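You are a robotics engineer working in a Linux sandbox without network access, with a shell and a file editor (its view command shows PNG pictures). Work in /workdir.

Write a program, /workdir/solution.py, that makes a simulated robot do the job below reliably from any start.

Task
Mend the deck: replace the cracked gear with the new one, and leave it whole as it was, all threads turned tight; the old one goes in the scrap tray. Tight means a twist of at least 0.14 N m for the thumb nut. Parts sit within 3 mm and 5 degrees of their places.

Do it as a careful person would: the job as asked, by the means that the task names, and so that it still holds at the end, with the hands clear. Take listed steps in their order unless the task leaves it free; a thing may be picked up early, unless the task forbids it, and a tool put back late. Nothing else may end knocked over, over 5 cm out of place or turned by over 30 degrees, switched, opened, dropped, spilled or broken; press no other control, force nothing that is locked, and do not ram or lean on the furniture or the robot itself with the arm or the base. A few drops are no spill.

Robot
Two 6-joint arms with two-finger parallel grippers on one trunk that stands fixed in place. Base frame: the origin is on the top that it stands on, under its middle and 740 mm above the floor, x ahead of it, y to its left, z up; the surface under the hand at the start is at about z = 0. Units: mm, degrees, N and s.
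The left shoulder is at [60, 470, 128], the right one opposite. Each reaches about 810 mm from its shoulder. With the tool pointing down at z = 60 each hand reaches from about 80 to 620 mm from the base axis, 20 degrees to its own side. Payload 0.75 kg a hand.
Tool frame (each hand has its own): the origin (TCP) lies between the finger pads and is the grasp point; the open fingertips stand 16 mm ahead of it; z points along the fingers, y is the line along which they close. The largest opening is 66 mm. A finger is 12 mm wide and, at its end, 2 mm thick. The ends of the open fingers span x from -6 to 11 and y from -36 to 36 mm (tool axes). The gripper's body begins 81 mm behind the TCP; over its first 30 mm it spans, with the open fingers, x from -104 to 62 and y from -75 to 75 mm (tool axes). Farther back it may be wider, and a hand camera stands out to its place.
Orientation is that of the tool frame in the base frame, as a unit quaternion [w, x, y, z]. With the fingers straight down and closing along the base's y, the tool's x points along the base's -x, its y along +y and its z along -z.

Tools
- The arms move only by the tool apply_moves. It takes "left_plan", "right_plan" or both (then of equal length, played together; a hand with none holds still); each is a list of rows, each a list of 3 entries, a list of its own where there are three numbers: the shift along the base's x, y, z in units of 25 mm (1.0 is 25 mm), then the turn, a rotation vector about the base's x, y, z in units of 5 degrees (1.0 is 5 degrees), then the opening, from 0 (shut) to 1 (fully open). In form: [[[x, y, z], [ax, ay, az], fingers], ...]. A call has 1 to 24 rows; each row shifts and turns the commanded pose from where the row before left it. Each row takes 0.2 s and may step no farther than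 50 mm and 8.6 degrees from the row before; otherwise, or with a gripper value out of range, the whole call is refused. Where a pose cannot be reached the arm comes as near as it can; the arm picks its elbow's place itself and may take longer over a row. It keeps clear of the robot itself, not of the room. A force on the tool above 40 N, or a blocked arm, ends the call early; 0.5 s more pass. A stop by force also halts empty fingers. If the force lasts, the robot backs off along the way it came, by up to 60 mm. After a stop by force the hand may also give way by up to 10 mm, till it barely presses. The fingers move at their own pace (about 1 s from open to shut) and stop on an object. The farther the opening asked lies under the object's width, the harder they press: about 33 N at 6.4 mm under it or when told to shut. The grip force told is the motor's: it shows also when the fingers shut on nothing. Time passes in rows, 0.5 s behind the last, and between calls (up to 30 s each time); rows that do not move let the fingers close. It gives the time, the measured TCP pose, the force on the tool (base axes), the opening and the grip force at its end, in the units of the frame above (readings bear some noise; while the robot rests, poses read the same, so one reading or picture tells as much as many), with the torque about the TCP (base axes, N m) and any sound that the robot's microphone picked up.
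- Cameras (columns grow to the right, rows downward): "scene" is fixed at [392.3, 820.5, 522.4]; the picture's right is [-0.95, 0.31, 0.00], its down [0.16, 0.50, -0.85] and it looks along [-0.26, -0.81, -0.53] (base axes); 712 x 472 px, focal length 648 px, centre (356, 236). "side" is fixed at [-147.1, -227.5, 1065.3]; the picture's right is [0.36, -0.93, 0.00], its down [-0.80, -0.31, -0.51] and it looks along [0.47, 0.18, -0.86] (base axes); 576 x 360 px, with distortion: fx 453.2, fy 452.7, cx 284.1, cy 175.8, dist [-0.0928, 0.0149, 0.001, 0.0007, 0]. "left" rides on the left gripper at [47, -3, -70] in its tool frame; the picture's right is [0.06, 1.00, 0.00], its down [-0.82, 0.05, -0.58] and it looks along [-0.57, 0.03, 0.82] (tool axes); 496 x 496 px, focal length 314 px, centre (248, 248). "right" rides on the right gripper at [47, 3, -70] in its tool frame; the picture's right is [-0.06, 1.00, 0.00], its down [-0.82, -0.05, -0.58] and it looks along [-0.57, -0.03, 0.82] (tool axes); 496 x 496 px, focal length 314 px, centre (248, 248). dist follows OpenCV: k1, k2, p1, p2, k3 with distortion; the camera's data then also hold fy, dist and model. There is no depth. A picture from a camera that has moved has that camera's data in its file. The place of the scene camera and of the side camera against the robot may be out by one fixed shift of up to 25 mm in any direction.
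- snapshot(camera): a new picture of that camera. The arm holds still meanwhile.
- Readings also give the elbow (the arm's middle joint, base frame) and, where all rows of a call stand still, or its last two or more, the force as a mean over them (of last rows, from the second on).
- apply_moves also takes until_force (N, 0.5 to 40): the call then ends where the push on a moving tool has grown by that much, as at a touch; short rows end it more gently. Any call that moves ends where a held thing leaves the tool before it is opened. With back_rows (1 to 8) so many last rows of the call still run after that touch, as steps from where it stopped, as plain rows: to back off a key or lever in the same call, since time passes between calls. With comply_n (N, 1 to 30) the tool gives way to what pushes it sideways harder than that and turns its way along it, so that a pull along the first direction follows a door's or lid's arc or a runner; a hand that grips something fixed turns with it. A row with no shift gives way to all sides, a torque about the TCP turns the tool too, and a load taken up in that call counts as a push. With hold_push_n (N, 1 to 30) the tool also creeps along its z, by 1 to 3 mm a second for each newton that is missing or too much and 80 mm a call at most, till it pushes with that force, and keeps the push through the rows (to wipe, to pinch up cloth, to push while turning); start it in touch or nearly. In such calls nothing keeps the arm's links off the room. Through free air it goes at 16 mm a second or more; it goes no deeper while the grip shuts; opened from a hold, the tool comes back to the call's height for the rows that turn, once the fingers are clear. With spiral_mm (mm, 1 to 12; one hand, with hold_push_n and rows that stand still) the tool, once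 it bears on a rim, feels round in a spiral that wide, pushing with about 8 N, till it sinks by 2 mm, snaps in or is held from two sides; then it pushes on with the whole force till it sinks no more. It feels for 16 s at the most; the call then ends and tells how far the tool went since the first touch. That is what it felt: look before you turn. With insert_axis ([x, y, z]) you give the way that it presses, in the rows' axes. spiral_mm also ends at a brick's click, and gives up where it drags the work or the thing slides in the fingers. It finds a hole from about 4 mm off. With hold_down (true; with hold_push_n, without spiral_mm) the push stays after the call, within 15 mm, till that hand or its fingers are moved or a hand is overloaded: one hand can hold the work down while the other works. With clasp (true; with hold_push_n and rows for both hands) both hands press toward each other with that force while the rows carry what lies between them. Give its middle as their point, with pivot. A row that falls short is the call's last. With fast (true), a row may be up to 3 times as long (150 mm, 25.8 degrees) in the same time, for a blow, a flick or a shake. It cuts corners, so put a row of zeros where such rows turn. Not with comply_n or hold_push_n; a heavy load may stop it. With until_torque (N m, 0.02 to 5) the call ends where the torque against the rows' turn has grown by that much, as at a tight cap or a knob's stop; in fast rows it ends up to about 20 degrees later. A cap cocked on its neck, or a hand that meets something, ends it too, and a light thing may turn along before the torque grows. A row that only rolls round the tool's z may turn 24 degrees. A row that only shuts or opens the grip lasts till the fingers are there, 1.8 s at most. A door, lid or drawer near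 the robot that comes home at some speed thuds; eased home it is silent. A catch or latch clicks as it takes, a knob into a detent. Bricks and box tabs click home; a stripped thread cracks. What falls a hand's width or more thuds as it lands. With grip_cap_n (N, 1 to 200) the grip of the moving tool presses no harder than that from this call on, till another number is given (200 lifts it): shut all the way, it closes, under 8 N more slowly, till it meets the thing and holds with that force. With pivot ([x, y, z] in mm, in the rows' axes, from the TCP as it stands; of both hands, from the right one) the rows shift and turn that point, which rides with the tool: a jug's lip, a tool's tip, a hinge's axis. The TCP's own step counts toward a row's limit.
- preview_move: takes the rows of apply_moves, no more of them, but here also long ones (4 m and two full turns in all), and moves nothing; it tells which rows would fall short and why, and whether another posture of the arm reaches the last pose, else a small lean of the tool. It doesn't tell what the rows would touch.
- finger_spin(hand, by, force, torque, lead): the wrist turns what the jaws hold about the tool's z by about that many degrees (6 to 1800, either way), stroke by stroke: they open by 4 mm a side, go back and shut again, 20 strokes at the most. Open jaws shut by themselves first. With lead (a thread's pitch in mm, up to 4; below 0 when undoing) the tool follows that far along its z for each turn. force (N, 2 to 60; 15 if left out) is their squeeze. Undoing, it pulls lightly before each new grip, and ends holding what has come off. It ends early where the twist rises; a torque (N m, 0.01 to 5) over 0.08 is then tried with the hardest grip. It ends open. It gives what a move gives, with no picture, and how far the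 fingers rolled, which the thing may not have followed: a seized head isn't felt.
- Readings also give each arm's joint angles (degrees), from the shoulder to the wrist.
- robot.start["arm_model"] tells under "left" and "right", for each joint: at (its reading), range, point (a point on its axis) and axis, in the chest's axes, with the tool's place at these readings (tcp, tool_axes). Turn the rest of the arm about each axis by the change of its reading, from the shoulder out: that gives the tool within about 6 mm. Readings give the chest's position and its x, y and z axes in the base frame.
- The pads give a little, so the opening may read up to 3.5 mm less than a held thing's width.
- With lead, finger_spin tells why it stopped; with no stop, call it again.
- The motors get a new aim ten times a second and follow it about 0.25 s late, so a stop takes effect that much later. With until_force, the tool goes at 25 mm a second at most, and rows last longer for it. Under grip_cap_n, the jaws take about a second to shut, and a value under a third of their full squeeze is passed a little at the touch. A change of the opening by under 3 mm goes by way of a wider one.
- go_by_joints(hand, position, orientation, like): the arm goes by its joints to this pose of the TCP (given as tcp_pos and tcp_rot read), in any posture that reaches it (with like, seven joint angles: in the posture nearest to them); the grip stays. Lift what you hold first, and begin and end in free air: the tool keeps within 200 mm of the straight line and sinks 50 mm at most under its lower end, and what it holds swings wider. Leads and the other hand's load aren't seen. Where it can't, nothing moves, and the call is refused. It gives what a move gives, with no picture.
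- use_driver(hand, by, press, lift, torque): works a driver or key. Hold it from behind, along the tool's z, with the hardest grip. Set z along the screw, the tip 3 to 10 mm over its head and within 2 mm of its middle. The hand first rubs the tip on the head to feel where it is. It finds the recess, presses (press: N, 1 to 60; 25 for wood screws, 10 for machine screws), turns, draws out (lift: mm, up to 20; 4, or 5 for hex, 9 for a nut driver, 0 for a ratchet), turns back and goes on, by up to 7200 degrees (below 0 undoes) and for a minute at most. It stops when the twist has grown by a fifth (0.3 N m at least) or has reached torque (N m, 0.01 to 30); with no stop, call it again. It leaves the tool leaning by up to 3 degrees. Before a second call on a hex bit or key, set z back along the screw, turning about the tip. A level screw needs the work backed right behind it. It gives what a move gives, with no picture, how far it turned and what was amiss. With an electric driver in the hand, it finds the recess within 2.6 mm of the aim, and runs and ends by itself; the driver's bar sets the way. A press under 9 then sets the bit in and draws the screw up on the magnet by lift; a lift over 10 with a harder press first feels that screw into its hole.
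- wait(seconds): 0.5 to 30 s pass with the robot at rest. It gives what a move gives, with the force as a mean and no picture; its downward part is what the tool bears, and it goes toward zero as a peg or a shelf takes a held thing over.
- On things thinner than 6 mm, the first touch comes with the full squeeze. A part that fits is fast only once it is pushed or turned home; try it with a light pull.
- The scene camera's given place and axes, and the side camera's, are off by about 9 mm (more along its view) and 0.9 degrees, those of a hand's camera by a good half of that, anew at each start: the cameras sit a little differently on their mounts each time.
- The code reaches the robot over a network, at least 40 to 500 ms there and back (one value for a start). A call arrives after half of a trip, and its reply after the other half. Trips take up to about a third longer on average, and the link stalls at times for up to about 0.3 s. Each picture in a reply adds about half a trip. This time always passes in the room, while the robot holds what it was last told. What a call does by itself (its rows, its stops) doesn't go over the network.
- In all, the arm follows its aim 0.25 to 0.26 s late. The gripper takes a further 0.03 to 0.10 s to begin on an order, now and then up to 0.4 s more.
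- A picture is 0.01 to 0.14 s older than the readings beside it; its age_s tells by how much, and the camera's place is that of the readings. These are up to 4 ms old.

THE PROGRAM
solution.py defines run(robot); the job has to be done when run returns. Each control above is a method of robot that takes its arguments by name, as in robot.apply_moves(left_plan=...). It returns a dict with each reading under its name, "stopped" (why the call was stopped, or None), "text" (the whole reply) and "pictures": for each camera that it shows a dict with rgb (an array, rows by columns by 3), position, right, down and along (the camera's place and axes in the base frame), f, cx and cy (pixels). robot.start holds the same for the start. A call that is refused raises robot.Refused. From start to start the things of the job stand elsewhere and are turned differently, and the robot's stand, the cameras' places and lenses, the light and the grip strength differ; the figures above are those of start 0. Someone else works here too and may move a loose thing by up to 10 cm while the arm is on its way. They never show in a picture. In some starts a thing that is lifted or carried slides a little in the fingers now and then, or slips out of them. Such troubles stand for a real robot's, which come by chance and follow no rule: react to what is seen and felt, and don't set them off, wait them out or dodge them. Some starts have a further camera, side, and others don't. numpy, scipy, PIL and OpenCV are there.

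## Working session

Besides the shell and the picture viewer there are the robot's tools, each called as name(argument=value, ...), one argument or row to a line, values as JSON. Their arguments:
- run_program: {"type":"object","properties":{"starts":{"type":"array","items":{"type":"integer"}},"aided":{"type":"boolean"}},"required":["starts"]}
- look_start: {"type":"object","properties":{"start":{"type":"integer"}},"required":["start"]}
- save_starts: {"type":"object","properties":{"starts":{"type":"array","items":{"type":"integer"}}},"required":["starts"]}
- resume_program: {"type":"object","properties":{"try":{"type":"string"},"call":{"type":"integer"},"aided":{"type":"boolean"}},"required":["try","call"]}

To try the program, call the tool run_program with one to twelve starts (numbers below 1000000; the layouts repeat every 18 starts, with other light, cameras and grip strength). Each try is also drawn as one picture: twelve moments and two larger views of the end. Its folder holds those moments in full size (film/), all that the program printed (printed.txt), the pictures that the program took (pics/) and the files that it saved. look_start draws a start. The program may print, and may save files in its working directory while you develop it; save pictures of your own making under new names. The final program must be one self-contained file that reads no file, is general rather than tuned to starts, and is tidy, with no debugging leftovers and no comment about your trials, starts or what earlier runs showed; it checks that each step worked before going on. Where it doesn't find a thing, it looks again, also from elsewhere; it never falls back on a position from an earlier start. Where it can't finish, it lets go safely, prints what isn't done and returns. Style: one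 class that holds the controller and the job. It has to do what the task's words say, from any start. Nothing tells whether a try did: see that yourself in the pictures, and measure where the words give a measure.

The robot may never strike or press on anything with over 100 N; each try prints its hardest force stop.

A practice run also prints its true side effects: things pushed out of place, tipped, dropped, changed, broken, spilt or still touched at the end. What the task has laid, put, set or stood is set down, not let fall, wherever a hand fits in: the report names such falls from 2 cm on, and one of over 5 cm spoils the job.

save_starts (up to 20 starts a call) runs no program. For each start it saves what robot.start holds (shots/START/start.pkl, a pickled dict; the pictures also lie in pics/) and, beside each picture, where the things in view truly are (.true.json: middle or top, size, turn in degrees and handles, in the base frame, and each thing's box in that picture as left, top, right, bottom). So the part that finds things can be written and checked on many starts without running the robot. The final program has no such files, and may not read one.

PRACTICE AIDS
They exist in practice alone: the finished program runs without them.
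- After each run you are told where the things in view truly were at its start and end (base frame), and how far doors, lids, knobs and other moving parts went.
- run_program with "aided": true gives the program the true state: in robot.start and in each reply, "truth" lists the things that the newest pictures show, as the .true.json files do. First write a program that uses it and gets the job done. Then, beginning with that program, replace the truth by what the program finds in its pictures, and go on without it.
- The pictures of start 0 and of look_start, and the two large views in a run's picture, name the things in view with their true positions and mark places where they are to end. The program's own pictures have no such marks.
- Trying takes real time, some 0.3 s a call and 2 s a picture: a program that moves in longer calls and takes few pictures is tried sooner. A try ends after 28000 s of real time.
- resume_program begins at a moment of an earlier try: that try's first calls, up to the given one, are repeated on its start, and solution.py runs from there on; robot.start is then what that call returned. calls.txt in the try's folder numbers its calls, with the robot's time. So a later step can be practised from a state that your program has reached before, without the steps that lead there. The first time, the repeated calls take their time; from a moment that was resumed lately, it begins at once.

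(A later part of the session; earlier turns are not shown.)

```bash
cd /workdir && ls && cat build.sh && wc -l p?_*.py solution.py && md5sum solution.py old/v10/*
```

```text
__pycache__
an1.py
an10.py
an11.py
an12.py
an13.py
an14.py
an15.py
an16.py
an17.py
an18.py
an19.py
an2.py
an20.py
an21.py
an22.py
an23.py
an24.py
an25.py
an26.py
an27.py
an28.py
an29.py
an3.py
an30.py
an31.py
an32.py
an33.py
an34.py
an35.py
an36.py
an37.py
an38.py
an39.py
an4.py
an40.py
an41.py
an42.py
an43.py
an44.py
an45.py
an46.py
an47.py
an48.py
an49.py
an5.py
an50.py
an51.py
an52.py
an53.py
an54.py
an55.py
an56.py
an57.py
an58.py
an59.py
an6.py
an60.py
an61.py
an62.py
an63.py
an64.py
an65.py
an66.py
an67.py
an68.py
an69.py
an7.py
an70.py
an71.py
an72.py
an73.py
an74.py
an75.py
an76.py
an77.py
an78.py
an79.py
an8.py
an80.py
an9.py
build.sh
bundle.py
ctx.sh
dbg.py
devlib.py
dropdbg.py
drops.pkl
ed.py
ev.sh
exp1.py
exp10.py
exp11.py
exp12.py
exp13.py
exp14.py
exp15.py
exp16.py
exp17.py
exp18.py
exp2.py
exp3.py
exp4.py
exp5.py
exp6.py
exp7.py
exp8.py
exp9.py
explib.py
fingers.pkl
gearset.pkl
model0.py
mont.py
off137.py
old
p1_geom.py
p2_models.py
p3_vision.py
p4_arm.py
p5_see.py
p6_job.py
pic.py
pics
poses0.pkl
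poses1.pkl
poses2.pkl
replay.py
res.py
rough.pkl
rough0.pkl
rough1.pkl
runs
s137.pkl
s8.pkl
shots
solution.py
src.py
srch.py
srch2.py
start0
summ.py
summ.txt
t137.py
tl.sh
unused.py
vis.py
#!/bin/bash
# build.sh [exp.py] : src.py = program; solution.py = program (+ experiment)
cd /workdir; cat p1_geom.py p2_models.py p3_vision.py p4_arm.py p5_see.py p6_job.py > src.py
if [ -n "$1" ]; then cat src.py explib.py $1 > solution.py; else cp src.py solution.py; fi
python3 -m py_compile solution.py
   158 p1_geom.py
   104 p2_models.py
   266 p3_vision.py
   282 p4_arm.py
   270 p5_see.py
   656 p6_job.py
  1736 solution.py
  3472 total
f91f358c067788ef7e626cca203f1398  solution.py
8f481dfe6f5683a3ff676fe52bc6263c  old/v10/p1_geom.py
98a393ce09c5b5a455e87d5b88977374  old/v10/p2_models.py
c14997385548b1cb3b6fcd1041c178d0  old/v10/p3_vision.py
ba37be45951ac0d001dddcbe217d5cdb  old/v10/p4_arm.py
3cf19b26f2763237b05a2f2764987a9b  old/v10/p5_see.py
31cc857780bbc036964722148829c892  old/v10/p6_job.py
c33ee8661c976e1f9eec31520e963123  old/v10/solution.py
```

```bash
cd /workdir && cat exp16.py && echo ------- && cat explib.py && echo ------- && cat exp13.py
```

```text
def run(robot):
    j=DeckRepair(Logged(robot)); rng=np.random.default_rng(int(abs(sum(robot.start['left_tcp_pos'])*10+robot.start['pictures']['left']['rgb'].sum()%1000)))
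    todo=set(map(tuple,rng.permutation([(0,0),(1,1),(2,0),(3,1),(4,1),(0,1),(2,1)])[:3])); log('forced',todo); _carry=DeckRepair.carry
    def carry(j,goal):
        key=([p is j.held for p in j.parts].index(True),int(getattr(j,'done',0)>=5))
        if key in todo:
            todo.remove(key); way=norm(goal[:2,3]-j.tool[:2,3]); h=STUD_TOP+4+min(way/6,24)+max(T[2,3]-j.lowest(T) for T in (j.tool,goal))
            P=j.way_over(goal,h,h,np.clip(way/5,8,25)); st=j.steps_along(P)[0]; k=int(rng.integers(max(1,len(st)//3),len(st)+1)) 
            rows=[r for s in st[:k-1] for r in j.rows(s)]; j.opening=j.width+8; rows+=[r for s in st[k-1:k+1] for r in j.rows(s)]+j.rows(STILL)*2
            log('FORCED DROP',j.held.name); j.slack=np.zeros(6); j.play(rows)
        _carry(j,goal)
    DeckRepair.carry=carry; j.run()
-------


import sys,time,pickle,glob,functools,traceback; sys.path.insert(0,'/workdir')
from devlib import Logged
LOG=open('trace.txt','w')
def log(*a): print(*a,file=LOG,flush=True)
def save(j,name):
    j.reading=j.robot.wait(seconds=0.5)
    n=j.robot.count+getattr(j,'base_calls',0)
    pickle.dump({**{k:v for k,v in vars(j).items() if k!='robot'},'base_calls':n},open(f'state_{name}.pkl','wb')); log('== checkpoint',name,'call',n,'t %.0f'%j.reading['time'])
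def restore(robot,run):
    now=robot.wait(seconds=0.5)
    for f in sorted(glob.glob(f'/workdir/runs/{run}*/state_*.pkl')):
        d=pickle.load(open(f,'rb')); r=d['reading']
        if 0<now['time']-r['time']<3.0 and norm(np.subtract(r['left_tcp_pos'],now['left_tcp_pos']))<3: break
    else: raise SystemExit('no state')
    j=DeckRepair(robot); new={p.name:p for p in j.parts}; vars(j).update(d); log('restored',f)
    for p in j.parts:
        for k,v in vars(new[p.name]).items():
            if k in ('shape','tint','grip_z','width','holds','tilts') or k not in vars(p): setattr(p,k,v)
    return j
def rep(j,tag,goal=None):
    r=j.reading; log(tag,'t%.0f'%r['time'],'tool',j.tool[:3,3],'' if goal is None else gap(goal,j.tool),'F',r['left_wrist_force'],r['left_wrist_torque'],'w',r['left_gripper_width'],r['left_grasp_force'],r['stopped'] or '')
def tr(j,*names):
    log('   truth',[(t['name'],t.get('centre'),t['yaw'],t['tilt']) for t in j.robot.last_truth if t['name'] in names])
def six(T): return np.r_[T[:3,3],rotvec(T)]
def _s(x):
    if isinstance(x,np.ndarray): return str(six(x) if x.shape==(4,4) and x[2,2]>-.3 else np.r_[x[:3,3],yaw_and_lean(x)[0]] if x.shape==(4,4) else x)
    if isinstance(x,SimpleNamespace): return getattr(x,'name',None) or ('q%.2f n%d'%(x.quality,x.count) if hasattr(x,'quality') else 'ns')
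    if isinstance(x,(list,tuple)): return '[%d]'%len(x)
    return '%.2f'%x if isinstance(x,float) else str(x)
def _wrap(name,extra=None):
    f=getattr(DeckRepair,name)
    @functools.wraps(f)
    def g(j,*a,**k):
        c=j.robot.count
        try: r=f(j,*a,**k)
        except RuntimeError as e: log('%4d t%.0f'%(j.robot.count+getattr(j,'base_calls',0),j.reading['time']),name,'RAISED',e); raise
        log('%4d t%.0f'%(j.robot.count+getattr(j,'base_calls',0),j.reading['time']),name,*map(_s,a),'->',_s(r),'' if extra is None else extra(j,a,r,j.robot.count-c)); return r
    setattr(DeckRepair,name,g)
_st=lambda j:'F%s Tz%s w%s'%(j.reading[j.side+'_wrist_force'],j.reading[j.side+'_wrist_torque'][2],j.reading[j.side+'_gripper_width'])
_wrap('settle',lambda j,a,r,n:'n%d miss %s'%(n,gap(j.tool,a[0])))
_wrap('follow',lambda j,a,r,n:'to %s miss %s %s'%(_s(a[0][-1]),gap(j.tool,a[0][-1]),_st(j)))
_wrap('fit_deck',lambda j,a,r,n:gap(j.deck@shift(z=60),r.pose@shift(z=60)))
_wrap('see_held',lambda j,a,r,n:six(FLIP@j.in_hand))
_wrap('stroke',lambda j,a,r,n:str(j.tool[:3,3])+_st(j))
_wrap('spots',lambda j,a,r,n:['%.2f'%x[0] for x in r[:3]])
_wrap('step',lambda j,a,r,n:str(j.tool[:3,3])+(' foot %.2f '%j.foot_z if j.held else ' ')+_st(j))
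_wrap('on_seat',lambda j,a,r,n:[(t['name'],t['centre'],t['yaw'],t['tilt']) for t in j.robot.last_truth if a[0].name.split()[-1] in t['name']])
_wrap('set_fingers',lambda j,a,r,n:str(j.tool[:3,3])+_st(j)+' g%s'%j.reading['left_grasp_force'])
for _n in ('locate','seek_part','seek_deck','calibrate','free_place','can_reach','take_out','insert','pick_up','find_deck','release','confirm','set_down','carry'): _wrap(_n)
_truth=lambda j,p:[(t['name'],t.get('centre'),t['yaw'],t['tilt']) for t in j.robot.last_truth if t['name']=={'bridge':'gear bridge','new gear':'gear'}.get(p.name,p.name)]
_wrap('hunt',lambda j,a,r,n:'merit %.2f at %s tilt %.0f %s'%(r.merit,(r.pose@shift(z=max(x.z1 for x in a[0].shape)/2))[:3,3],tilt_of(r.pose),_truth(j,a[0])))
_wrap('easiest',lambda j,a,r,n:'cost %.1f w %.1f at %s yaw %.0f lean %s'%(r.cost,r.width,r.tool[:3,3],yaw_and_lean(r.tool)[0],rotvec(inv(hand_pose([0,0,0],yaw_and_lean(r.tool)[0]))@r.tool)))
_wrap('grip',lambda j,a,r,n:'%s %s'%(six(FLIP@j.in_hand),_st(j)))
_call=DeckRepair.call
def call(j,control,**k):
    _call(j,control,**k); r=j.reading
    x=[l for l in r['text'].split('\n') if not l.startswith(('stops so far','right','chest','left_','time','left joints','truth'))]
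    if r['stopped'] or x: log('   !!',r['stopped'],x)
    return r
DeckRepair.call=call

_attempt=DeckRepair.attempt
def attempt(j,step,*a):
    if not _attempt(j,step,*a): save(j,'fail'); return False
    j.done=getattr(j,'done',0)+1; save(j,'s%02d'%j.done); return True
DeckRepair.attempt=attempt
_recover=DeckRepair.get_clear
def get_clear(j):
    j.troubles=getattr(j,'troubles',0)+1; save(j,'t%02d'%j.troubles); _recover(j)
DeckRepair.get_clear=get_clear
-------
def run(robot):
    DeckRepair(Logged(robot)).run()
```

```bash
cd /workdir && cat p6_job.py
```

```text
    # ------------------------------------------------------------ finding things

    def survey(self, places=WIDE_SURVEY):
        """Pictures of the bench from above."""
        views, self.opening = [], FULL_OPENING
        for radius, bearing in places:
            self.travel(hand_pose(self.shoulder + radius * unit(bearing), bearing), SURVEY_Z)
            views.append(self.look())
        return views

    def look_at(self, point, yaw, height=200, slant=18):
        """A picture from this height that shows a point clear of the fingers, seen at a slant from the tool's axis."""
        goal = hand_pose([*point[:2], height], yaw)
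        for _ in range(6):
            tool = self.within_reach(goal)
            eye, ray = (tool @ self.mount)[:3, 3], tool[:3, :3] @ rot([0, -slant, 0])[:, 2]
            goal[:2, 3] += 0.6 * (point - eye - ray * (point[2] - eye[2]) / ray[2])[:2]
        self.travel(goal, height)
        return self.look()

    def best_sighting(self, views, part):
        found = [found for found in (self.seek_part(view, part) for view in views) if found]
        return max(found, key=lambda found: found.match).pose if found else None

    def prepare(self):
        """Clear the right arm away, find the things and calibrate the left arm on the deck."""
        self.use("right")
        if self.tool[1, 3] > -300:
            self.move(hand_pose([270, -440, 300], 0), 40)
        self.use("left")
        views = self.survey(SURVEY)
        self.mount, quality = max((self.measure_mount(view) for view in views[:3]), key=lambda found: found[1])
        if quality < 0.75:
            raise RuntimeError("the camera doesn't show the fingers")
        mount = self.mount
        for view in views:
            self.place_view(view)
        self.learn_mat(views)
        sightings = [(view, found) for view, found in ((view, self.seek_deck(view)) for view in views[1:]) if found]
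        if not sightings:
            raise RuntimeError("the deck wasn't found")
        sightings = [max(sightings, key=lambda sighting: sighting[1].count)]
        self.calibrate(sightings, mount)
        for height, turn, lean in ((170, 0, 0), (130, 60, 0), (130, -60, 0), (135, 0, -15), (135, 0, 15)):
            yaw = self.bearing(self.deck) + turn
            self.move(hand_pose(self.deck[:3, 3] + [0, 0, height] - 25 * unit(yaw), yaw, lean * unit(yaw + 90)), 45)
            view = self.look()
            found = self.fit_deck(view, 12)
            if found.quality < 0.7:
                found = self.seek_deck(view)
            if found:
                sightings.append((view, found))
                error = self.calibrate(sightings, mount)
        if len(sightings) < 4 or error > 2:
            raise RuntimeError("the deck wasn't seen well enough")
        self.deck_home = self.deck[:3, 3]
        for view in views:
            self.place_view(view)
            self.clear |= self.map_bench(view)[1]
        for part in (self.new_gear, self.tray):
            part.pose = self.best_sighting(views, part)

    def confirm(self, part):
        """Bring the hand over a loose thing and see whether it stands at its last place, or on the mat nearby."""
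        for _ in range(3):
            last = part.pose
            if part is self.tray:
                self.carry(self.drawn_back(hand_pose(apply(last, [0, 0, 30]), self.bearing(last))))
            else:
                self.opening = part.width + 18
                self.travel(self.drawn_back(self.best_hold(part).tool))
            view = self.look()
            found = self.seek_part(view, part, last, 150)
            found = found.pose if found else self.locate(view, part, last)
            if found is None:
                break
            moved_by = norm(found[:2, 3] - last[:2, 3])
            part.pose = level(found, last[2, 3] if moved_by < 5 else None)
            self.note_bench(view, part.pose)
            if moved_by < 20:
                return True
        part.pose, part.leads = None, [last[:3, 3]]
        return False

    def hunt(self, part, place, reach):
        """Look at a place from four sides and search the pictures for a part in any posture; the best fit."""
        views, self.opening, bearing = [], FULL_OPENING, self.bearing(shift(*place))
        for turn in np.array([-135, -45, 45, 135]) * (1 if self.q[5] < 0 else -1):
            view = self.look_at(np.r_[place[:2], 15], bearing + turn)
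            deck = self.fit_deck(view, 3)
            if deck.quality > 0.6 and deck.count > 60:
                view.camera = self.deck @ inv(deck.pose) @ view.camera
            if all(norm(gap(view.camera, other.camera)) > 30 for other in views):
                views.append(view)
        found = self.best_pose(views, part, place, reach)
        return changed(found, merit=found.merit - 0.2 * (4 - len(views)), view=views[0])

    def likely_places(self, part):
        """Where to hunt for a part: where it was lost, at the deck, wherever the bench shows its like, and in the tray."""
        yield from part.leads
        yield apply(self.deck, [0, 14, 0])
        spots = sorted((spot for view in self.survey() for spot in self.spots(view, part)[:3]), key=lambda spot: -spot[0])
        yield from (T[:3, 3] for _, T in spots[:10] if 90 < self.radius(T) < 720)
        if self.tray.pose is not None:
            yield self.tray.pose[:3, 3]

    def search(self, part):
        """Find a part that has fallen or has been moved."""
        best, searched = None, []
        for place in self.likely_places(part):
            if any(norm((place - other)[:2]) < 40 for other in searched):
                continue
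            searched.append(place)
            found = self.hunt(part, place, 90)
            if found.merit > 0.25 and (found.merit < 0.6 or norm((found.pose[:3, 3] - place)[:2]) > 55):
                found = self.hunt(part, found.pose[:3, 3], 24)
            if best is None or found.merit > best.merit:
                best = found
            if best.merit > 0.45:
                break
        if best.merit < 0.3:
            raise RuntimeError(f"the {part.name} wasn't found")
        part.pose = best.pose
        self.note_bench(best.view, part.pose)

    def find(self, part):
        """Learn how a loose part lies. Its ends look alike, so it is taken to point as it did when it was last held."""
        if part.pose is None or not self.confirm(part):
            self.search(part)
        if part.pose[:3, 0] @ part.along < 0:
            part.pose = part.pose @ standing([0, 0, 0], 180)

    def see_deck(self):
        """Look at the deck, and at what the hand holds, from where the hand is; the deck's pose as seen from here."""
        view = self.look()
        if self.held and not self.see_held(view):
            raise RuntimeError(f"the {self.held.name} isn't seen in the fingers")
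        deck = self.track_deck(view)
        if deck is None:
            raise RuntimeError("the deck was lost from sight")
        return deck

    def find_deck(self):
        """Look at the deck from high up; if it has been moved, search for it."""
        self.travel(hand_pose(self.deck[:3, 3], self.bearing(self.deck)), 170)
        view = self.look()
        if self.track_deck(view) is None:
            views = [view] + self.survey()
            sightings = [(view, found) for view, found in ((view, self.seek_deck(view)) for view in views) if found]
            if not sightings:
                raise RuntimeError("the deck wasn't found")
            view, found = max(sightings, key=lambda sighting: sighting[1].count)
            self.place_deck(found.pose)
            self.clear = np.any([self.map_bench(view)[1] for view in views], axis=0)

    def on_seat(self, part):
        """Look whether a part sits in its place on the deck; a nut may be anywhere along its stud."""
        self.travel(hand_pose((self.deck @ part.seat)[:3, 3], self.view_yaw(self.deck @ part.seat)))
        view = self.look()
        deck = self.track_deck(view)
        if deck is None:
            raise RuntimeError("the deck was lost from sight")
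        found = self.locate(view, part, deck @ part.seat, (1, 1, 0.5, 0.3, 0.3, 3), 0.47 if part.fitted else 0.57)
        off = np.full(6, np.inf) if found is None else gap(deck @ part.seat, found)
        if part.shape is NUT and 2.5 < abs(off[2]) < 7:
            z = np.clip(part.seat[2, 3] + off[2], NUT_Z, LOOSE_NUT_Z)
            part.seat[2, 3], off[2] = z, off[2] + part.seat[2, 3] - z
        part.fitted = bool(norm(off[:3]) < 2.5 and norm(off[3:]) < 3)
        if part.fitted:
            part.pose, part.leads = None, []
        return part.fitted

    # ------------------------------------------------------------ choosing places and holds

    def heights(self, part):
        """A guess at the height of what isn't bare mat, but for the deck, the tray and this part: what is wide may be tall."""
        taken = ~self.clear
        for T, solid in (self.deck, DECK[1]), (self.tray.pose, TRAY[0]), (part.pose, part.shape[0]):
            if T is not None:
                taken &= outside(solid, yaw_of(T), MAP - T[:2, 3]) > 16
        wide = cv2.morphologyEx(taken.astype(np.uint8), cv2.MORPH_OPEN, cv2.getStructuringElement(cv2.MORPH_ELLIPSE, (17, 17)))
        return np.maximum(26.0 * (clearance(~taken) < 10), 20 * wide + 5 * clearance(wide))

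    def easiest(self, part, options):
        """Of some poses of the hand, each with a cost, the cheapest one within reach when what the hand would meet is added."""
        things, heights, lift = self.things_but(part), self.heights(part), np.eye(4)
        if part.pose is not None:
            lift = shift(z=np.clip(depth_in(things, apply(part.pose, surface_of(part.shape))).max(), 0, 3))
            things.append((lift @ part.pose, part.shape))
        best, reachable = None, {}
        for option in sorted(options, key=lambda option: option.cost):
            if best and option.cost >= best.cost:
                break
            own = hand_points(option.width)
            points, body = apply(lift @ option.tool, own), own[:, 2] < -60
            cells = np.clip(np.round((points[:, :2] - MAP[0, 0]) / CELL).astype(int), 0, np.array(heights.shape) - 1)
            under = np.maximum(heights[tuple(cells.T)] - np.maximum(points[:, 2], 0), 0)
            overlap = depth_in(things, points) + np.minimum(0.5 + 0.08 * (TIP_AHEAD - own[:, 2]), 8)
            option.cost += 20 * max(0, overlap.max()) + 5 * np.minimum(under, 20).mean() + under[body].max() / 3
            if best is None or option.cost < best.cost:
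                posture = tuple(np.round(option.tool[:3, :3].ravel() * 3))
                if posture not in reachable:
                    reachable[posture] = (self.radius(option.tool) > 200 and option.tool[2, 2] < -0.96) or self.can_reach(option.tool)
                best = option if reachable[posture] else best
        if best is None:
            raise RuntimeError(f"the hand doesn't reach the place of the {part.name}")
        return best

    def turn_cost(self, tool, yaw):
        """The cost of a hand's pose for turning away from the best yaw, or past the wrist's stop."""
        own = yaw_and_lean(tool)[0]
        return abs(wrap(own - yaw)) / 30 + 1000 * (abs(wrap(own - self.bearing(tool))) > WRIST_TURN)

    def righting(self, part, in_hand):
        """The hand's lean, in its own axes, that brings a part nearest to upright, and the tilt that is left then."""
        up = in_hand[:3, 2] * (1 if part.round or in_hand[2, 2] < 0 else -1)
        lean, tilt = turn_between(up, -UP[:3]), np.degrees(np.arccos(np.clip(-up[2], -1, 1)))
        lean /= max(1, abs(lean[0]) / LEANS[0], lean[1] / LEANS[1], -lean[1] / LEANS[2])
        return lean, tilt - norm(lean)

    def best_hold(self, part):
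        """How to grip a part where it lies: deep, clear of other things, and so that it can be set down upright."""
        lying = turned_to(part.pose, np.cross(UP[:3], part.pose[:3, 2])) if part.round else part.pose
        yaw = self.view_yaw(lying) if lying[2, 3] > PLATE_Z - 5 else self.bearing(lying)
        options = []
        for (k, (middle, width, depth)), turn in product(enumerate(part.holds), range(0, 360, 15 if part.round else 180)):
            frame = lying @ middle @ standing([0, 0, 0], turn)
            line = frame[:3, 1]
            if abs(line[2]) > 0.55:
                continue
            ahead = np.cross(line, -UP[:3]) / norm(line[:2])
            down = np.c_[ahead, line, np.cross(ahead, line)]
            aligned = np.degrees(np.arctan2(-lying[:3, 2] @ ahead, -lying[:3, 2] @ down[:, 2]))
            for lean in (np.clip(aligned, -30, 30), -30, -15, 0, 15, 30):
                tool = pose(down @ rot([0, lean, 0]), apply(frame, [0, 0, part.grip_z - middle[2, 3]]))
                tool = self.within_reach(tool, STEADY_REACH)
                tool[:3, 3] = frame[:3, 3]
                righting, tilt = self.righting(part, inv(tool) @ lying)
                cost = 4 * k + abs(lean) / 10 + self.turn_cost(tool, yaw) + (0 if part is self.old_gear else norm(righting) / 8 + tilt)
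                for less, aside in product((0, 1, 2.5, 4, 5.5), (0, -2, 2.5)):
                    options.append(SimpleNamespace(tool=tool @ shift(-PAD_X - aside, 0, depth - less - TIP_AHEAD), width=width,
                                                   cost=cost + 2 * less + abs(aside) / 2))
        return self.easiest(part, options)

    def resting(self, tool, place):
        """The hand's pose, shifted so that the held part is centred on a place and reaches down to it."""
        for _ in range(3):
            tool = self.within_reach(tool)
            middle = tool @ self.in_hand @ middle_of(self.held.shape)
            tool = shift(*place[:3, 3] - [*middle[:2, 3], self.lowest(tool)]) @ tool
        return tool

    def best_laying(self, place, yaw):
        """The hand's pose that sets the held part down at a place, as nearly upright as the things around allow."""
        (righting, tilt), options = self.righting(self.held, self.in_hand), []
        if self.held is self.old_gear and tilt > 20:
            righting = np.zeros(3)
        for turn, part_way in product(range(-180, 180, 15), (1, 0.8, 0)):
            tool = self.resting(hand_pose(place[:3, 3], yaw + turn) @ pose(rot(part_way * righting)), place)
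            cost = self.turn_cost(tool, yaw) + (1 - part_way) * norm(righting) * (0.2 if self.held is self.old_gear else 2)
            options.append(SimpleNamespace(tool=tool, width=self.width, cost=cost))
        return self.easiest(self.held, options).tool

    def free_place(self, part):
        """A bare place on the mat near the deck, with room for the hand."""
        radius = norm(MAP - self.shoulder[:2], axis=2)
        room = np.minimum(clearance(self.clear) - (0 if part.round else 35), 52)
        merit = (room + np.minimum(clearance(self.heights(part) <= 26), 110) / 3 - norm(MAP - self.deck[:2, 3], axis=2) / 25
                 - np.maximum(np.abs(radius - 350) - 130, 0))
< truncated lines 270-345 >
...     for _ in range(ATTEMPTS):
            self.pick_up(part)
            if self.width == part.width and tilt_of(FLIP @ self.in_hand) < 12 and abs(self.in_hand[0, 3]) < 10:
                return
            self.lay_down()
        raise RuntimeError(f"the {part.name} couldn't be stood up")

    def grip_on_deck(self, part):
        """Grip a part on its seat."""
        self.opening = part.width + 11
        self.travel(self.hand_on_deck(part, self.deck))
        self.move(shift(z=max(8, 62 - part.seat[2, 3])) @ self.hand_on_deck(part, self.see_deck()))
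        deck = self.see_deck()
        goal = self.hand_on_deck(part, deck)
        self.move(shift(z=5) @ goal, 8)
        self.settle(shift(z=3) @ goal, 0.7, 1.5)
        self.grip(part, deck @ part.seat, goal, part.width)

    def take_out(self, part):
        """Draw a part straight up off its pin. False if it is held fast."""
        self.grip_on_deck(part)
        part.fitted, start = False, self.tool
        for _ in range(12):
            if self.foot_z > part.entry + 3:
                return True
            if self.push < -8:
                break
            rise = self.tool[2, 3] - start[2, 3]
            self.move(shift(z=rise + (4 if rise < 2 else 9)) @ start, 3)
        self.move(start, 4)
        self.release()
        part.fitted = True
        return False

    def set_down(self, goal, place):
        """From above, lower the held part to a place till it is borne there, let go and draw the fingers back."""
        part, goal = self.held, self.resting(goal, place)
        self.move(shift(z=14) @ goal, 12)
        self.move(shift(z=2) @ goal, 4)
        for _ in range(6):
            if self.push < 4:
                self.step([-UP, -UP, STILL])
        lying = self.tool @ self.in_hand
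        part.leads = [(lying @ middle_of(part.shape))[:3, 3]]
        if max(tilt_of(lying), tilt_of(FLIP @ self.in_hand)) < 35:   # a part that was turned over is looked at afresh
            part.pose = standing([*part.leads[0][:2], self.lowest(self.tool)], yaw_of(lying))
        self.clear &= outside(part.shape[0], yaw_of(lying), MAP - part.leads[0][:2]) > 4
        self.release()
        self.move(self.tool @ shift(z=-20), 10)

    def lay_down(self):
        """Put the held part on a bare place of the mat."""
        part = self.held
        for _ in range(4):
            place = self.free_place(part)
            goal = self.best_laying(place, self.bearing(place))
            self.carry(goal)
            view = self.look()
            self.see_held(view)
            self.note_bench(view, place)
            if self.clear[outside(part.shape[0], yaw_of(goal @ self.in_hand), MAP - place[:2, 3]) < 20].all():
                break
        self.set_down(goal, place)

    def rest_on_plate(self):
        """Put the held nut on the deck's plate beside its stud, or on the mat if something lies there."""
        nut, rest = self.held, shift(np.sign(self.held.seat[0, 3]) * NUT_REST[0], *NUT_REST[1:])
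        if depth_in(self.things_but(nut), apply(self.deck @ rest, surface_of(NUT))).max() > 1:
            return self.lay_down()
        goal = self.best_laying(self.deck @ rest, self.view_yaw(self.deck @ rest))
        self.carry(goal)
        self.set_down(goal, self.see_deck() @ rest)

    def insert(self):
        """Put the held part on its pin and let it down to its seat."""
        part = self.held
        mouth = shift(part.seat[0, 3], 0, part.entry)
        self.carry(self.hand_with_part(self.deck @ mouth))
        for _ in range(3):
            self.move(shift(z=8) @ self.hand_with_part(self.see_deck() @ mouth), 12)
            deck = self.see_deck()
            if norm(yaw_and_lean(self.hand_with_part(deck @ mouth))[1]) > 20:
                break
            self.settle(shift(z=2.5) @ self.hand_with_part(deck @ mouth), 0.4, 1.0, 3 if part.round else 0.5)
            rim, depth = (deck @ mouth)[2, 3], min(3, (part.entry - part.seat[2, 3]) / 2)
            press = self.lean_on(-(5 if part.shape is NUT else 8) * UP[:3])
            self.step([(rim - 0.3 - self.foot_z) / 3 * UP] * 3 + [press / 5] * 5 + [STILL] * 2)
            for _ in range(2):   # press on while nothing bears it, or while it sticks on the pin's tapered end
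                if self.foot_z > rim - depth and self.push < (15 if self.foot_z < rim - 1 else 5):
                    self.step([-UP, -UP, STILL, STILL])
            if self.foot_z < rim - depth:
                return self.push_home(deck @ part.seat, press)
            if self.push > 5:   # it stands on the pin's top, which tells how low it hangs
                self.in_hand = along_sight(self.in_hand, self.mount, max(0, self.foot_z - rim))
            self.step([-press / 2] * 2)
            self.move(shift(z=8) @ self.tool, 3)
        raise RuntimeError(f"the {part.name} doesn't go on its pin")

    def push_home(self, seat, press):
        """Take back the press that led the held part onto its pin, lower the part the rest of the way and let go."""
        steps = [(press[2] * UP - press) / 2] * 2 if self.foot_z > seat[2, 3] + 2 else [-press / 2]
        self.step(steps + [STILL])
        for _ in range(8):
            rest = self.foot_z - seat[2, 3]
            if rest < 1 or self.push > 9:
                break
            self.step([-min(rest + 1, 9) / 3 * UP] * 3 + [STILL])
        self.held.fitted = True
        self.release()

    # ------------------------------------------------------------ the thumb nuts

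    def over_nut(self, nut, turn):
        """Bring the open fingers round a nut, their tips halfway between its top and the bridge; gives that pose."""
        def hand(deck):
            place = apply(deck, [nut.seat[0, 3], 0, (NUT_Z + nut.seat[2, 3] + 11) / 2 + TIP_AHEAD])
            return hand_pose(place, self.bearing(deck @ nut.seat) + turn)

        self.opening = nut.width + 10
        if norm(gap(self.tool, hand(self.deck))) > 8:
            self.travel(hand(self.deck))
            self.move(shift(z=4) @ hand(self.see_deck()), 10)
        goal = hand(self.see_deck())
        self.settle(goal, 1.2, 1.8, 4)
        return goal

    def stroke(self, nut, angle, correction, **limits):
        """Shut the fingers, turn the nut, open and turn back. Gives the twist at the turn's end, or the limit that ended it."""
        start = self.q[5]
        reached = self.play(self.rows(correction) + self.finger_rows(0) + self.roll_rows(angle) + self.rows(STILL) * 2, **limits)
        turned, twist = (self.q[5] - start, limits["until_torque"]) if reached else (angle, self.twist)
        gripped = self.grips(nut.width)
        self.roll_back(turned, nut.width + 10)
        if not gripped:
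            raise RuntimeError("the fingers missed the thumb nut")
        nut.seat[2, 3] = np.clip(nut.seat[2, 3] + turned / 360 * PITCH, NUT_Z, LOOSE_NUT_Z)
        return twist

    def strokes(self, nut, angle, count, **limits):
        """Turn a nut stroke by stroke, anticlockwise for a positive angle; yields the twist of each."""
        goal = self.over_nut(nut, -np.sign(angle) * STROKE / 2)
        for k in range(count):
            miss = gap(self.tool, goal)
            if k % 4 == 3 or norm(miss[:2]) > 2.5 or abs(miss[2]) > 3:
                goal = self.over_nut(nut, -np.sign(angle) * STROKE / 2)
            yield self.stroke(nut, angle, np.r_[0.7 * gap(self.tool, goal)[:3], 0, 0, 0], **limits)

    def undo(self, nut):
        """Spin a nut till it comes off its stud, and lift it."""
        count = int(np.ceil((LOOSE_NUT_Z - nut.seat[2, 3]) / PITCH * 360 / STROKE))
        for _ in range(4):
            if count:
                list(self.strokes(nut, STROKE, count))
            if self.take_out(nut):
                return
            count = 3
        raise RuntimeError("a thumb nut doesn't come off")

    def tighten(self, nut):
        """Screw a nut down till it is snug, then twist it till the fingers slip on it at more than the twist asked."""
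        if not any(twist >= SNUG for twist in self.strokes(nut, -STROKE, 14, until_torque=SNUG)):
            self.on_seat(nut)
            self.undo(nut)
            raise RuntimeError("a thumb nut doesn't run down its stud")
        nut.seat[2, 3] = NUT_Z
        # These strokes have no limit of torque: at such a stop the wrist springs back, and that loosens the nut.
        hard = (twist for twist in self.strokes(nut, -35, 8) if twist > 1.15 * TIGHT)
        if len(list(islice(hard, 2))) < 2:
            raise RuntimeError("a thumb nut isn't tight enough")
        if not self.on_seat(nut) or nut.seat[2, 3] > NUT_Z:
            raise RuntimeError("a thumb nut doesn't sit on the bridge")

    # ------------------------------------------------------------ the steps of the job

    def make_room(self):
        """If the hand can't work well on the deck, draw it by its bridge a little way over bare mat."""
        def unease(way):
            radii = [self.radius(shift(*way) @ self.deck @ shift(x)) - spare for x, spare in ((-STUD_X, 0), (0, 12), (STUD_X, 0))]
            return 3 * max(0, WORK_RADII[0] - min(radii)) + max(0, max(radii) - WORK_RADII[1]) + norm(way) / 3

        def under(way, margin):
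            return outside(DECK[1], yaw_of(self.deck), MAP - self.deck[:2, 3] - way) < margin

        taken = ~self.clear & ~under(0, 20)
        ways = square_grid(LONGEST_SLIDE, 3.0).reshape(-1, 2)
        ends = (self.deck[:3, 3] - self.deck_home - CREEP * unit(self.bearing(self.deck)))[:2] + ways
        ways = ways[np.maximum(norm(ways, axis=1), norm(ends, axis=1)) <= LONGEST_SLIDE]
        way = next((way for way in sorted(ways, key=unease) if not (taken & under(way, 12)).any()), STILL[:2])
        if norm(way) < 7:
            return
        self.grip_on_deck(self.bridge)
        self.held = None
        start, ahead = self.tool, np.r_[way, 0] / norm(way)
        self.step([self.lean_on(7 * ahead + 9 * UP[:3]) / 3] * 3 + [STILL])
        for _ in range(12):
            rest = way - gap(start, self.tool)[:2]
            if rest @ ahead[:2] < 3:
                break
            self.step([self.lean_on((9 + self.push) * UP[:3])])
            self.move(shift(*rest * min(1, 8 / norm(rest))) @ self.tool, 3)
        self.ease()
        self.set_fingers(self.bridge.width + 11)
        self.deck = level(self.tool @ inv(start) @ self.deck, 0)
        self.travel(self.tool)
        self.see_deck()
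        self.clear &= ~under(0, 4)

    def is_on(self, part):
        """Whether a part is on its seat; after a trouble, look."""
        return self.on_seat(part) if self.troubled else part.fitted

    def take(self, part):
        """Take a part off the deck, or from where it has fallen. True if it came from its seat."""
        if not self.is_on(part):
            self.pick_up(part)
            return False
        if part.shape is NUT:
            self.undo(part)
        elif not self.take_out(part):
            raise RuntimeError(f"the {part.name} doesn't come off")
        return True

    def remove(self, part):
        """Take a part off the deck and put it by."""
        if self.take(part) and part.shape is NUT:
            self.rest_on_plate()
        else:
            self.lay_down()

    def scrap(self):
        """Lay the cracked gear in the tray, and look that it lies there."""
        gear, tray = self.old_gear, self.tray
        if tray.pose is None:
            tray.pose = self.best_sighting(self.survey(), tray)
        if tray.pose is None:
            raise RuntimeError("the scrap tray wasn't found")
        self.take(gear)
        if not self.confirm(tray):
            raise RuntimeError("the scrap tray isn't where it was")
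        self.see_held(self.look())
        floor = tray.pose @ shift(z=TRAY_FLOOR)
        goal = self.best_laying(floor, self.bearing(floor))
        self.carry(goal)
        self.set_down(goal, floor)
        image, seen = from_above(self.look_at(floor[:3, 3], self.bearing(floor), 130), MAP_X, MAP_Y, TRAY_FLOOR + GEAR[0].z1)
        within = seen & (outside(TRAY[0], yaw_of(floor), MAP - floor[:2, 3]) < -4)
        if (within & self.has_tint(image, gear.tint)).sum() * CELL ** 2 < GEAR[0].size ** 2:
            raise RuntimeError("the cracked gear doesn't lie in the tray")

    def install(self, part):
        """Put a part on the deck and look that it sits there; a nut is then turned tight."""
        if not self.is_on(part):
            self.fetch(part)
            self.insert()
            if not self.on_seat(part):
                raise RuntimeError(f"the {part.name} doesn't sit in its place")
        if part.shape is NUT:
            self.tighten(part)

    def get_clear(self):
        """Raise the hand out of what it is at, and empty it."""
        if not self.held:
            self.set_fingers(self.read("gripper_width") + 10)
        self.move(shift(z=15) @ self.tool, 5)
        if self.held:
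            self.lay_down()

    def attempt(self, step, *arguments):
        """Do a step; after a trouble, get clear, see where the deck is and try again. False if it can't be done."""
        for k in range(ATTEMPTS):
            self.troubled = k > 0
            try:
                if self.troubled:
                    self.get_clear()
                    if self.deck is not None:
                        self.find_deck()
                step(*arguments)
                return True
            except (RuntimeError, self.robot.Refused) as trouble:
                print(f"Trouble: {trouble}.")
        return False

    def withdraw(self):
        """Leave the hand empty and high over the bench."""
        for _ in range(3):
            try:
                self.get_clear()
                return self.travel(self.tool, 200)
            except (RuntimeError, self.robot.Refused) as trouble:
                print(f"Trouble: {trouble}.")

    def run(self):
        first, second = self.nuts
        steps = [("finding the things", self.prepare), ("making room", self.make_room),
                 ("taking the first nut off", self.remove, first), ("taking the second nut off", self.remove, second),
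                 ("taking the bridge off", self.remove, self.bridge), ("scrapping the cracked gear", self.scrap),
                 ("fitting the new gear", self.install, self.new_gear), ("fitting the bridge", self.install, self.bridge),
                 ("screwing the first nut on", self.install, first), ("screwing the second nut on", self.install, second)]
        undone = []
        for k, (name, step, *arguments) in enumerate(steps):
            if self.attempt(step, *arguments):
                continue
            undone.append(name)
            if step != self.scrap or self.old_gear.fitted or self.held:
                undone += [name for name, *_ in steps[k + 1:]]
                break
        self.withdraw()
        print(f"Not done: {', '.join(undone)}." if undone else "The deck is mended.")


def run(robot):
    DeckRepair(robot).run()
```

```bash
cd /workdir && sed -n 268,347p p6_job.py; diff old/v10/solution.py src.py
```

```text
        merit = (room + np.minimum(clearance(self.heights(part) <= 26), 110) / 3 - norm(MAP - self.deck[:2, 3], axis=2) / 25
                 - np.maximum(np.abs(radius - 350) - 130, 0))
        cell = np.unravel_index(merit.argmax(), merit.shape)
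        if room[cell] < 32:
            raise RuntimeError(f"there is no room to lay the {part.name} down")
        return shift(*MAP[cell])

    def view_yaw(self, place):
        """The hand's yaw over the deck from which its camera sees the most of it."""
        bearing = self.bearing(place)
        return bearing + np.clip(wrap(yaw_of(self.deck) + 90 - bearing), -WRIST_TURN + 20, WRIST_TURN - 20)

    def hand_on_deck(self, part, deck):
        """The hand's pose for gripping a part on its seat."""
        place = deck @ part.seat
        yaw = self.view_yaw(place) if part.round else self.bearing(place) + wrap(2 * (yaw_of(deck) - self.bearing(place))) / 2
        return hand_pose(apply(place, [0, 0, part.grip_z]), yaw) @ shift(-PAD_X)

    def hand_with_part(self, place):
        """The hand's pose that brings the held part's foot to a place on the deck."""
        if self.held.round:
            return standing(place[:3, 3], self.view_yaw(place)) @ inv(self.in_hand)
        goal = place @ inv(self.in_hand)
        if abs(wrap(yaw_and_lean(goal)[0] - self.bearing(place))) > WRIST_TURN - 20:
            goal = place @ standing([0, 0, 0], 180) @ inv(self.in_hand)
        return goal

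    # ------------------------------------------------------------ handling

    @property
    def foot_z(self):
        return (self.tool @ self.in_hand)[2, 3]

    def grip(self, part, place, goal, width):
        """From just above, sink to the goal, round a part that lies at this place, and shut the fingers on it."""
        for _ in range(4):
            rest = self.tool[2, 3] - goal[2, 3]
            if self.push > 5:   # the fingertips are down already, so the part lies higher than it seemed
                place = along_sight(place, self.tool @ self.mount, rest + 0.7)
            if rest < 1 or self.push > 5:
                break
            self.step([-min(rest, 3) / 2 * UP] * 2 + [STILL])
        self.set_fingers(0)
        if not self.grips(width):
            raise RuntimeError(f"the fingers missed the {part.name}")
        self.held, self.width = part, width
        self.in_hand = inv(self.tool) @ (turned_to(place, self.tool[:3, 1]) if part.round else place)
        self.in_hand[1, 3] -= (self.in_hand @ middle_of(part.shape))[1, 3]

    def release(self):
        self.held = None
        if self.push > 8:
            self.ease()
        self.set_fingers(self.width + 10)

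    def pick_up(self, part):
        """Take up a loose part as it lies."""
        self.find(part)
        hold = self.best_hold(part)
        goal, place = hold.tool, part.pose
        part.pose, part.leads, self.opening = None, [place[:3, 3]], hold.width + 14
        self.travel(goal @ shift(z=-40))
        for distance in (40, 8):
            self.move(goal @ shift(z=-distance))
            if self.push > 15:
                raise RuntimeError(f"the hand met something on its way to the {part.name}")
            found = self.locate(self.look(), part, place)
            if found is None and tilt_of(place) < 15 and distance > 20:
                raise RuntimeError(f"the {part.name} was lost from sight")
            if found is not None:
                goal, place = found @ inv(place) @ goal, found
        self.settle(shift(z=4) @ goal, 1.0, 1.5, 1.5)
        self.grip(part, place, goal, hold.width)
        self.move(shift(z=15) @ self.tool, 5)

    def fetch(self, part):
        """Take up a loose part so that it hangs upright in the fingers, turning it and laying it down as often as that needs."""
        for _ in range(ATTEMPTS):
            self.pick_up(part)
            if self.width == part.width and tilt_of(FLIP @ self.in_hand) < 12 and abs(self.in_hand[0, 3]) < 10:
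495c495
<             for yaw in range(0, 180, 3) for pitch in range(-48, 49, 8) for roll in (0, 90)]
---
>             for yaw in range(0, 180, 3) for pitch in range(-48, 49, 8) for roll in (-45, 0, 45, 90)]
563a564
> BY_FACES, BY_CORNERS = [(0, 17.3, 3.8), (90, 8.5, 1.0)], [(-26.6, 18.8, 4.0), (26.6, 18.8, 4.0)]   # roll, width and depth
566c567
<                           for x in (0, -22, 22) for roll, width, depth in ((0, 17.3, 3.8), (90, 8.5, 1.0))])
---
>                           for ways in (BY_FACES, BY_CORNERS) for x in (0, -22, 22) for roll, width, depth in ways])
```

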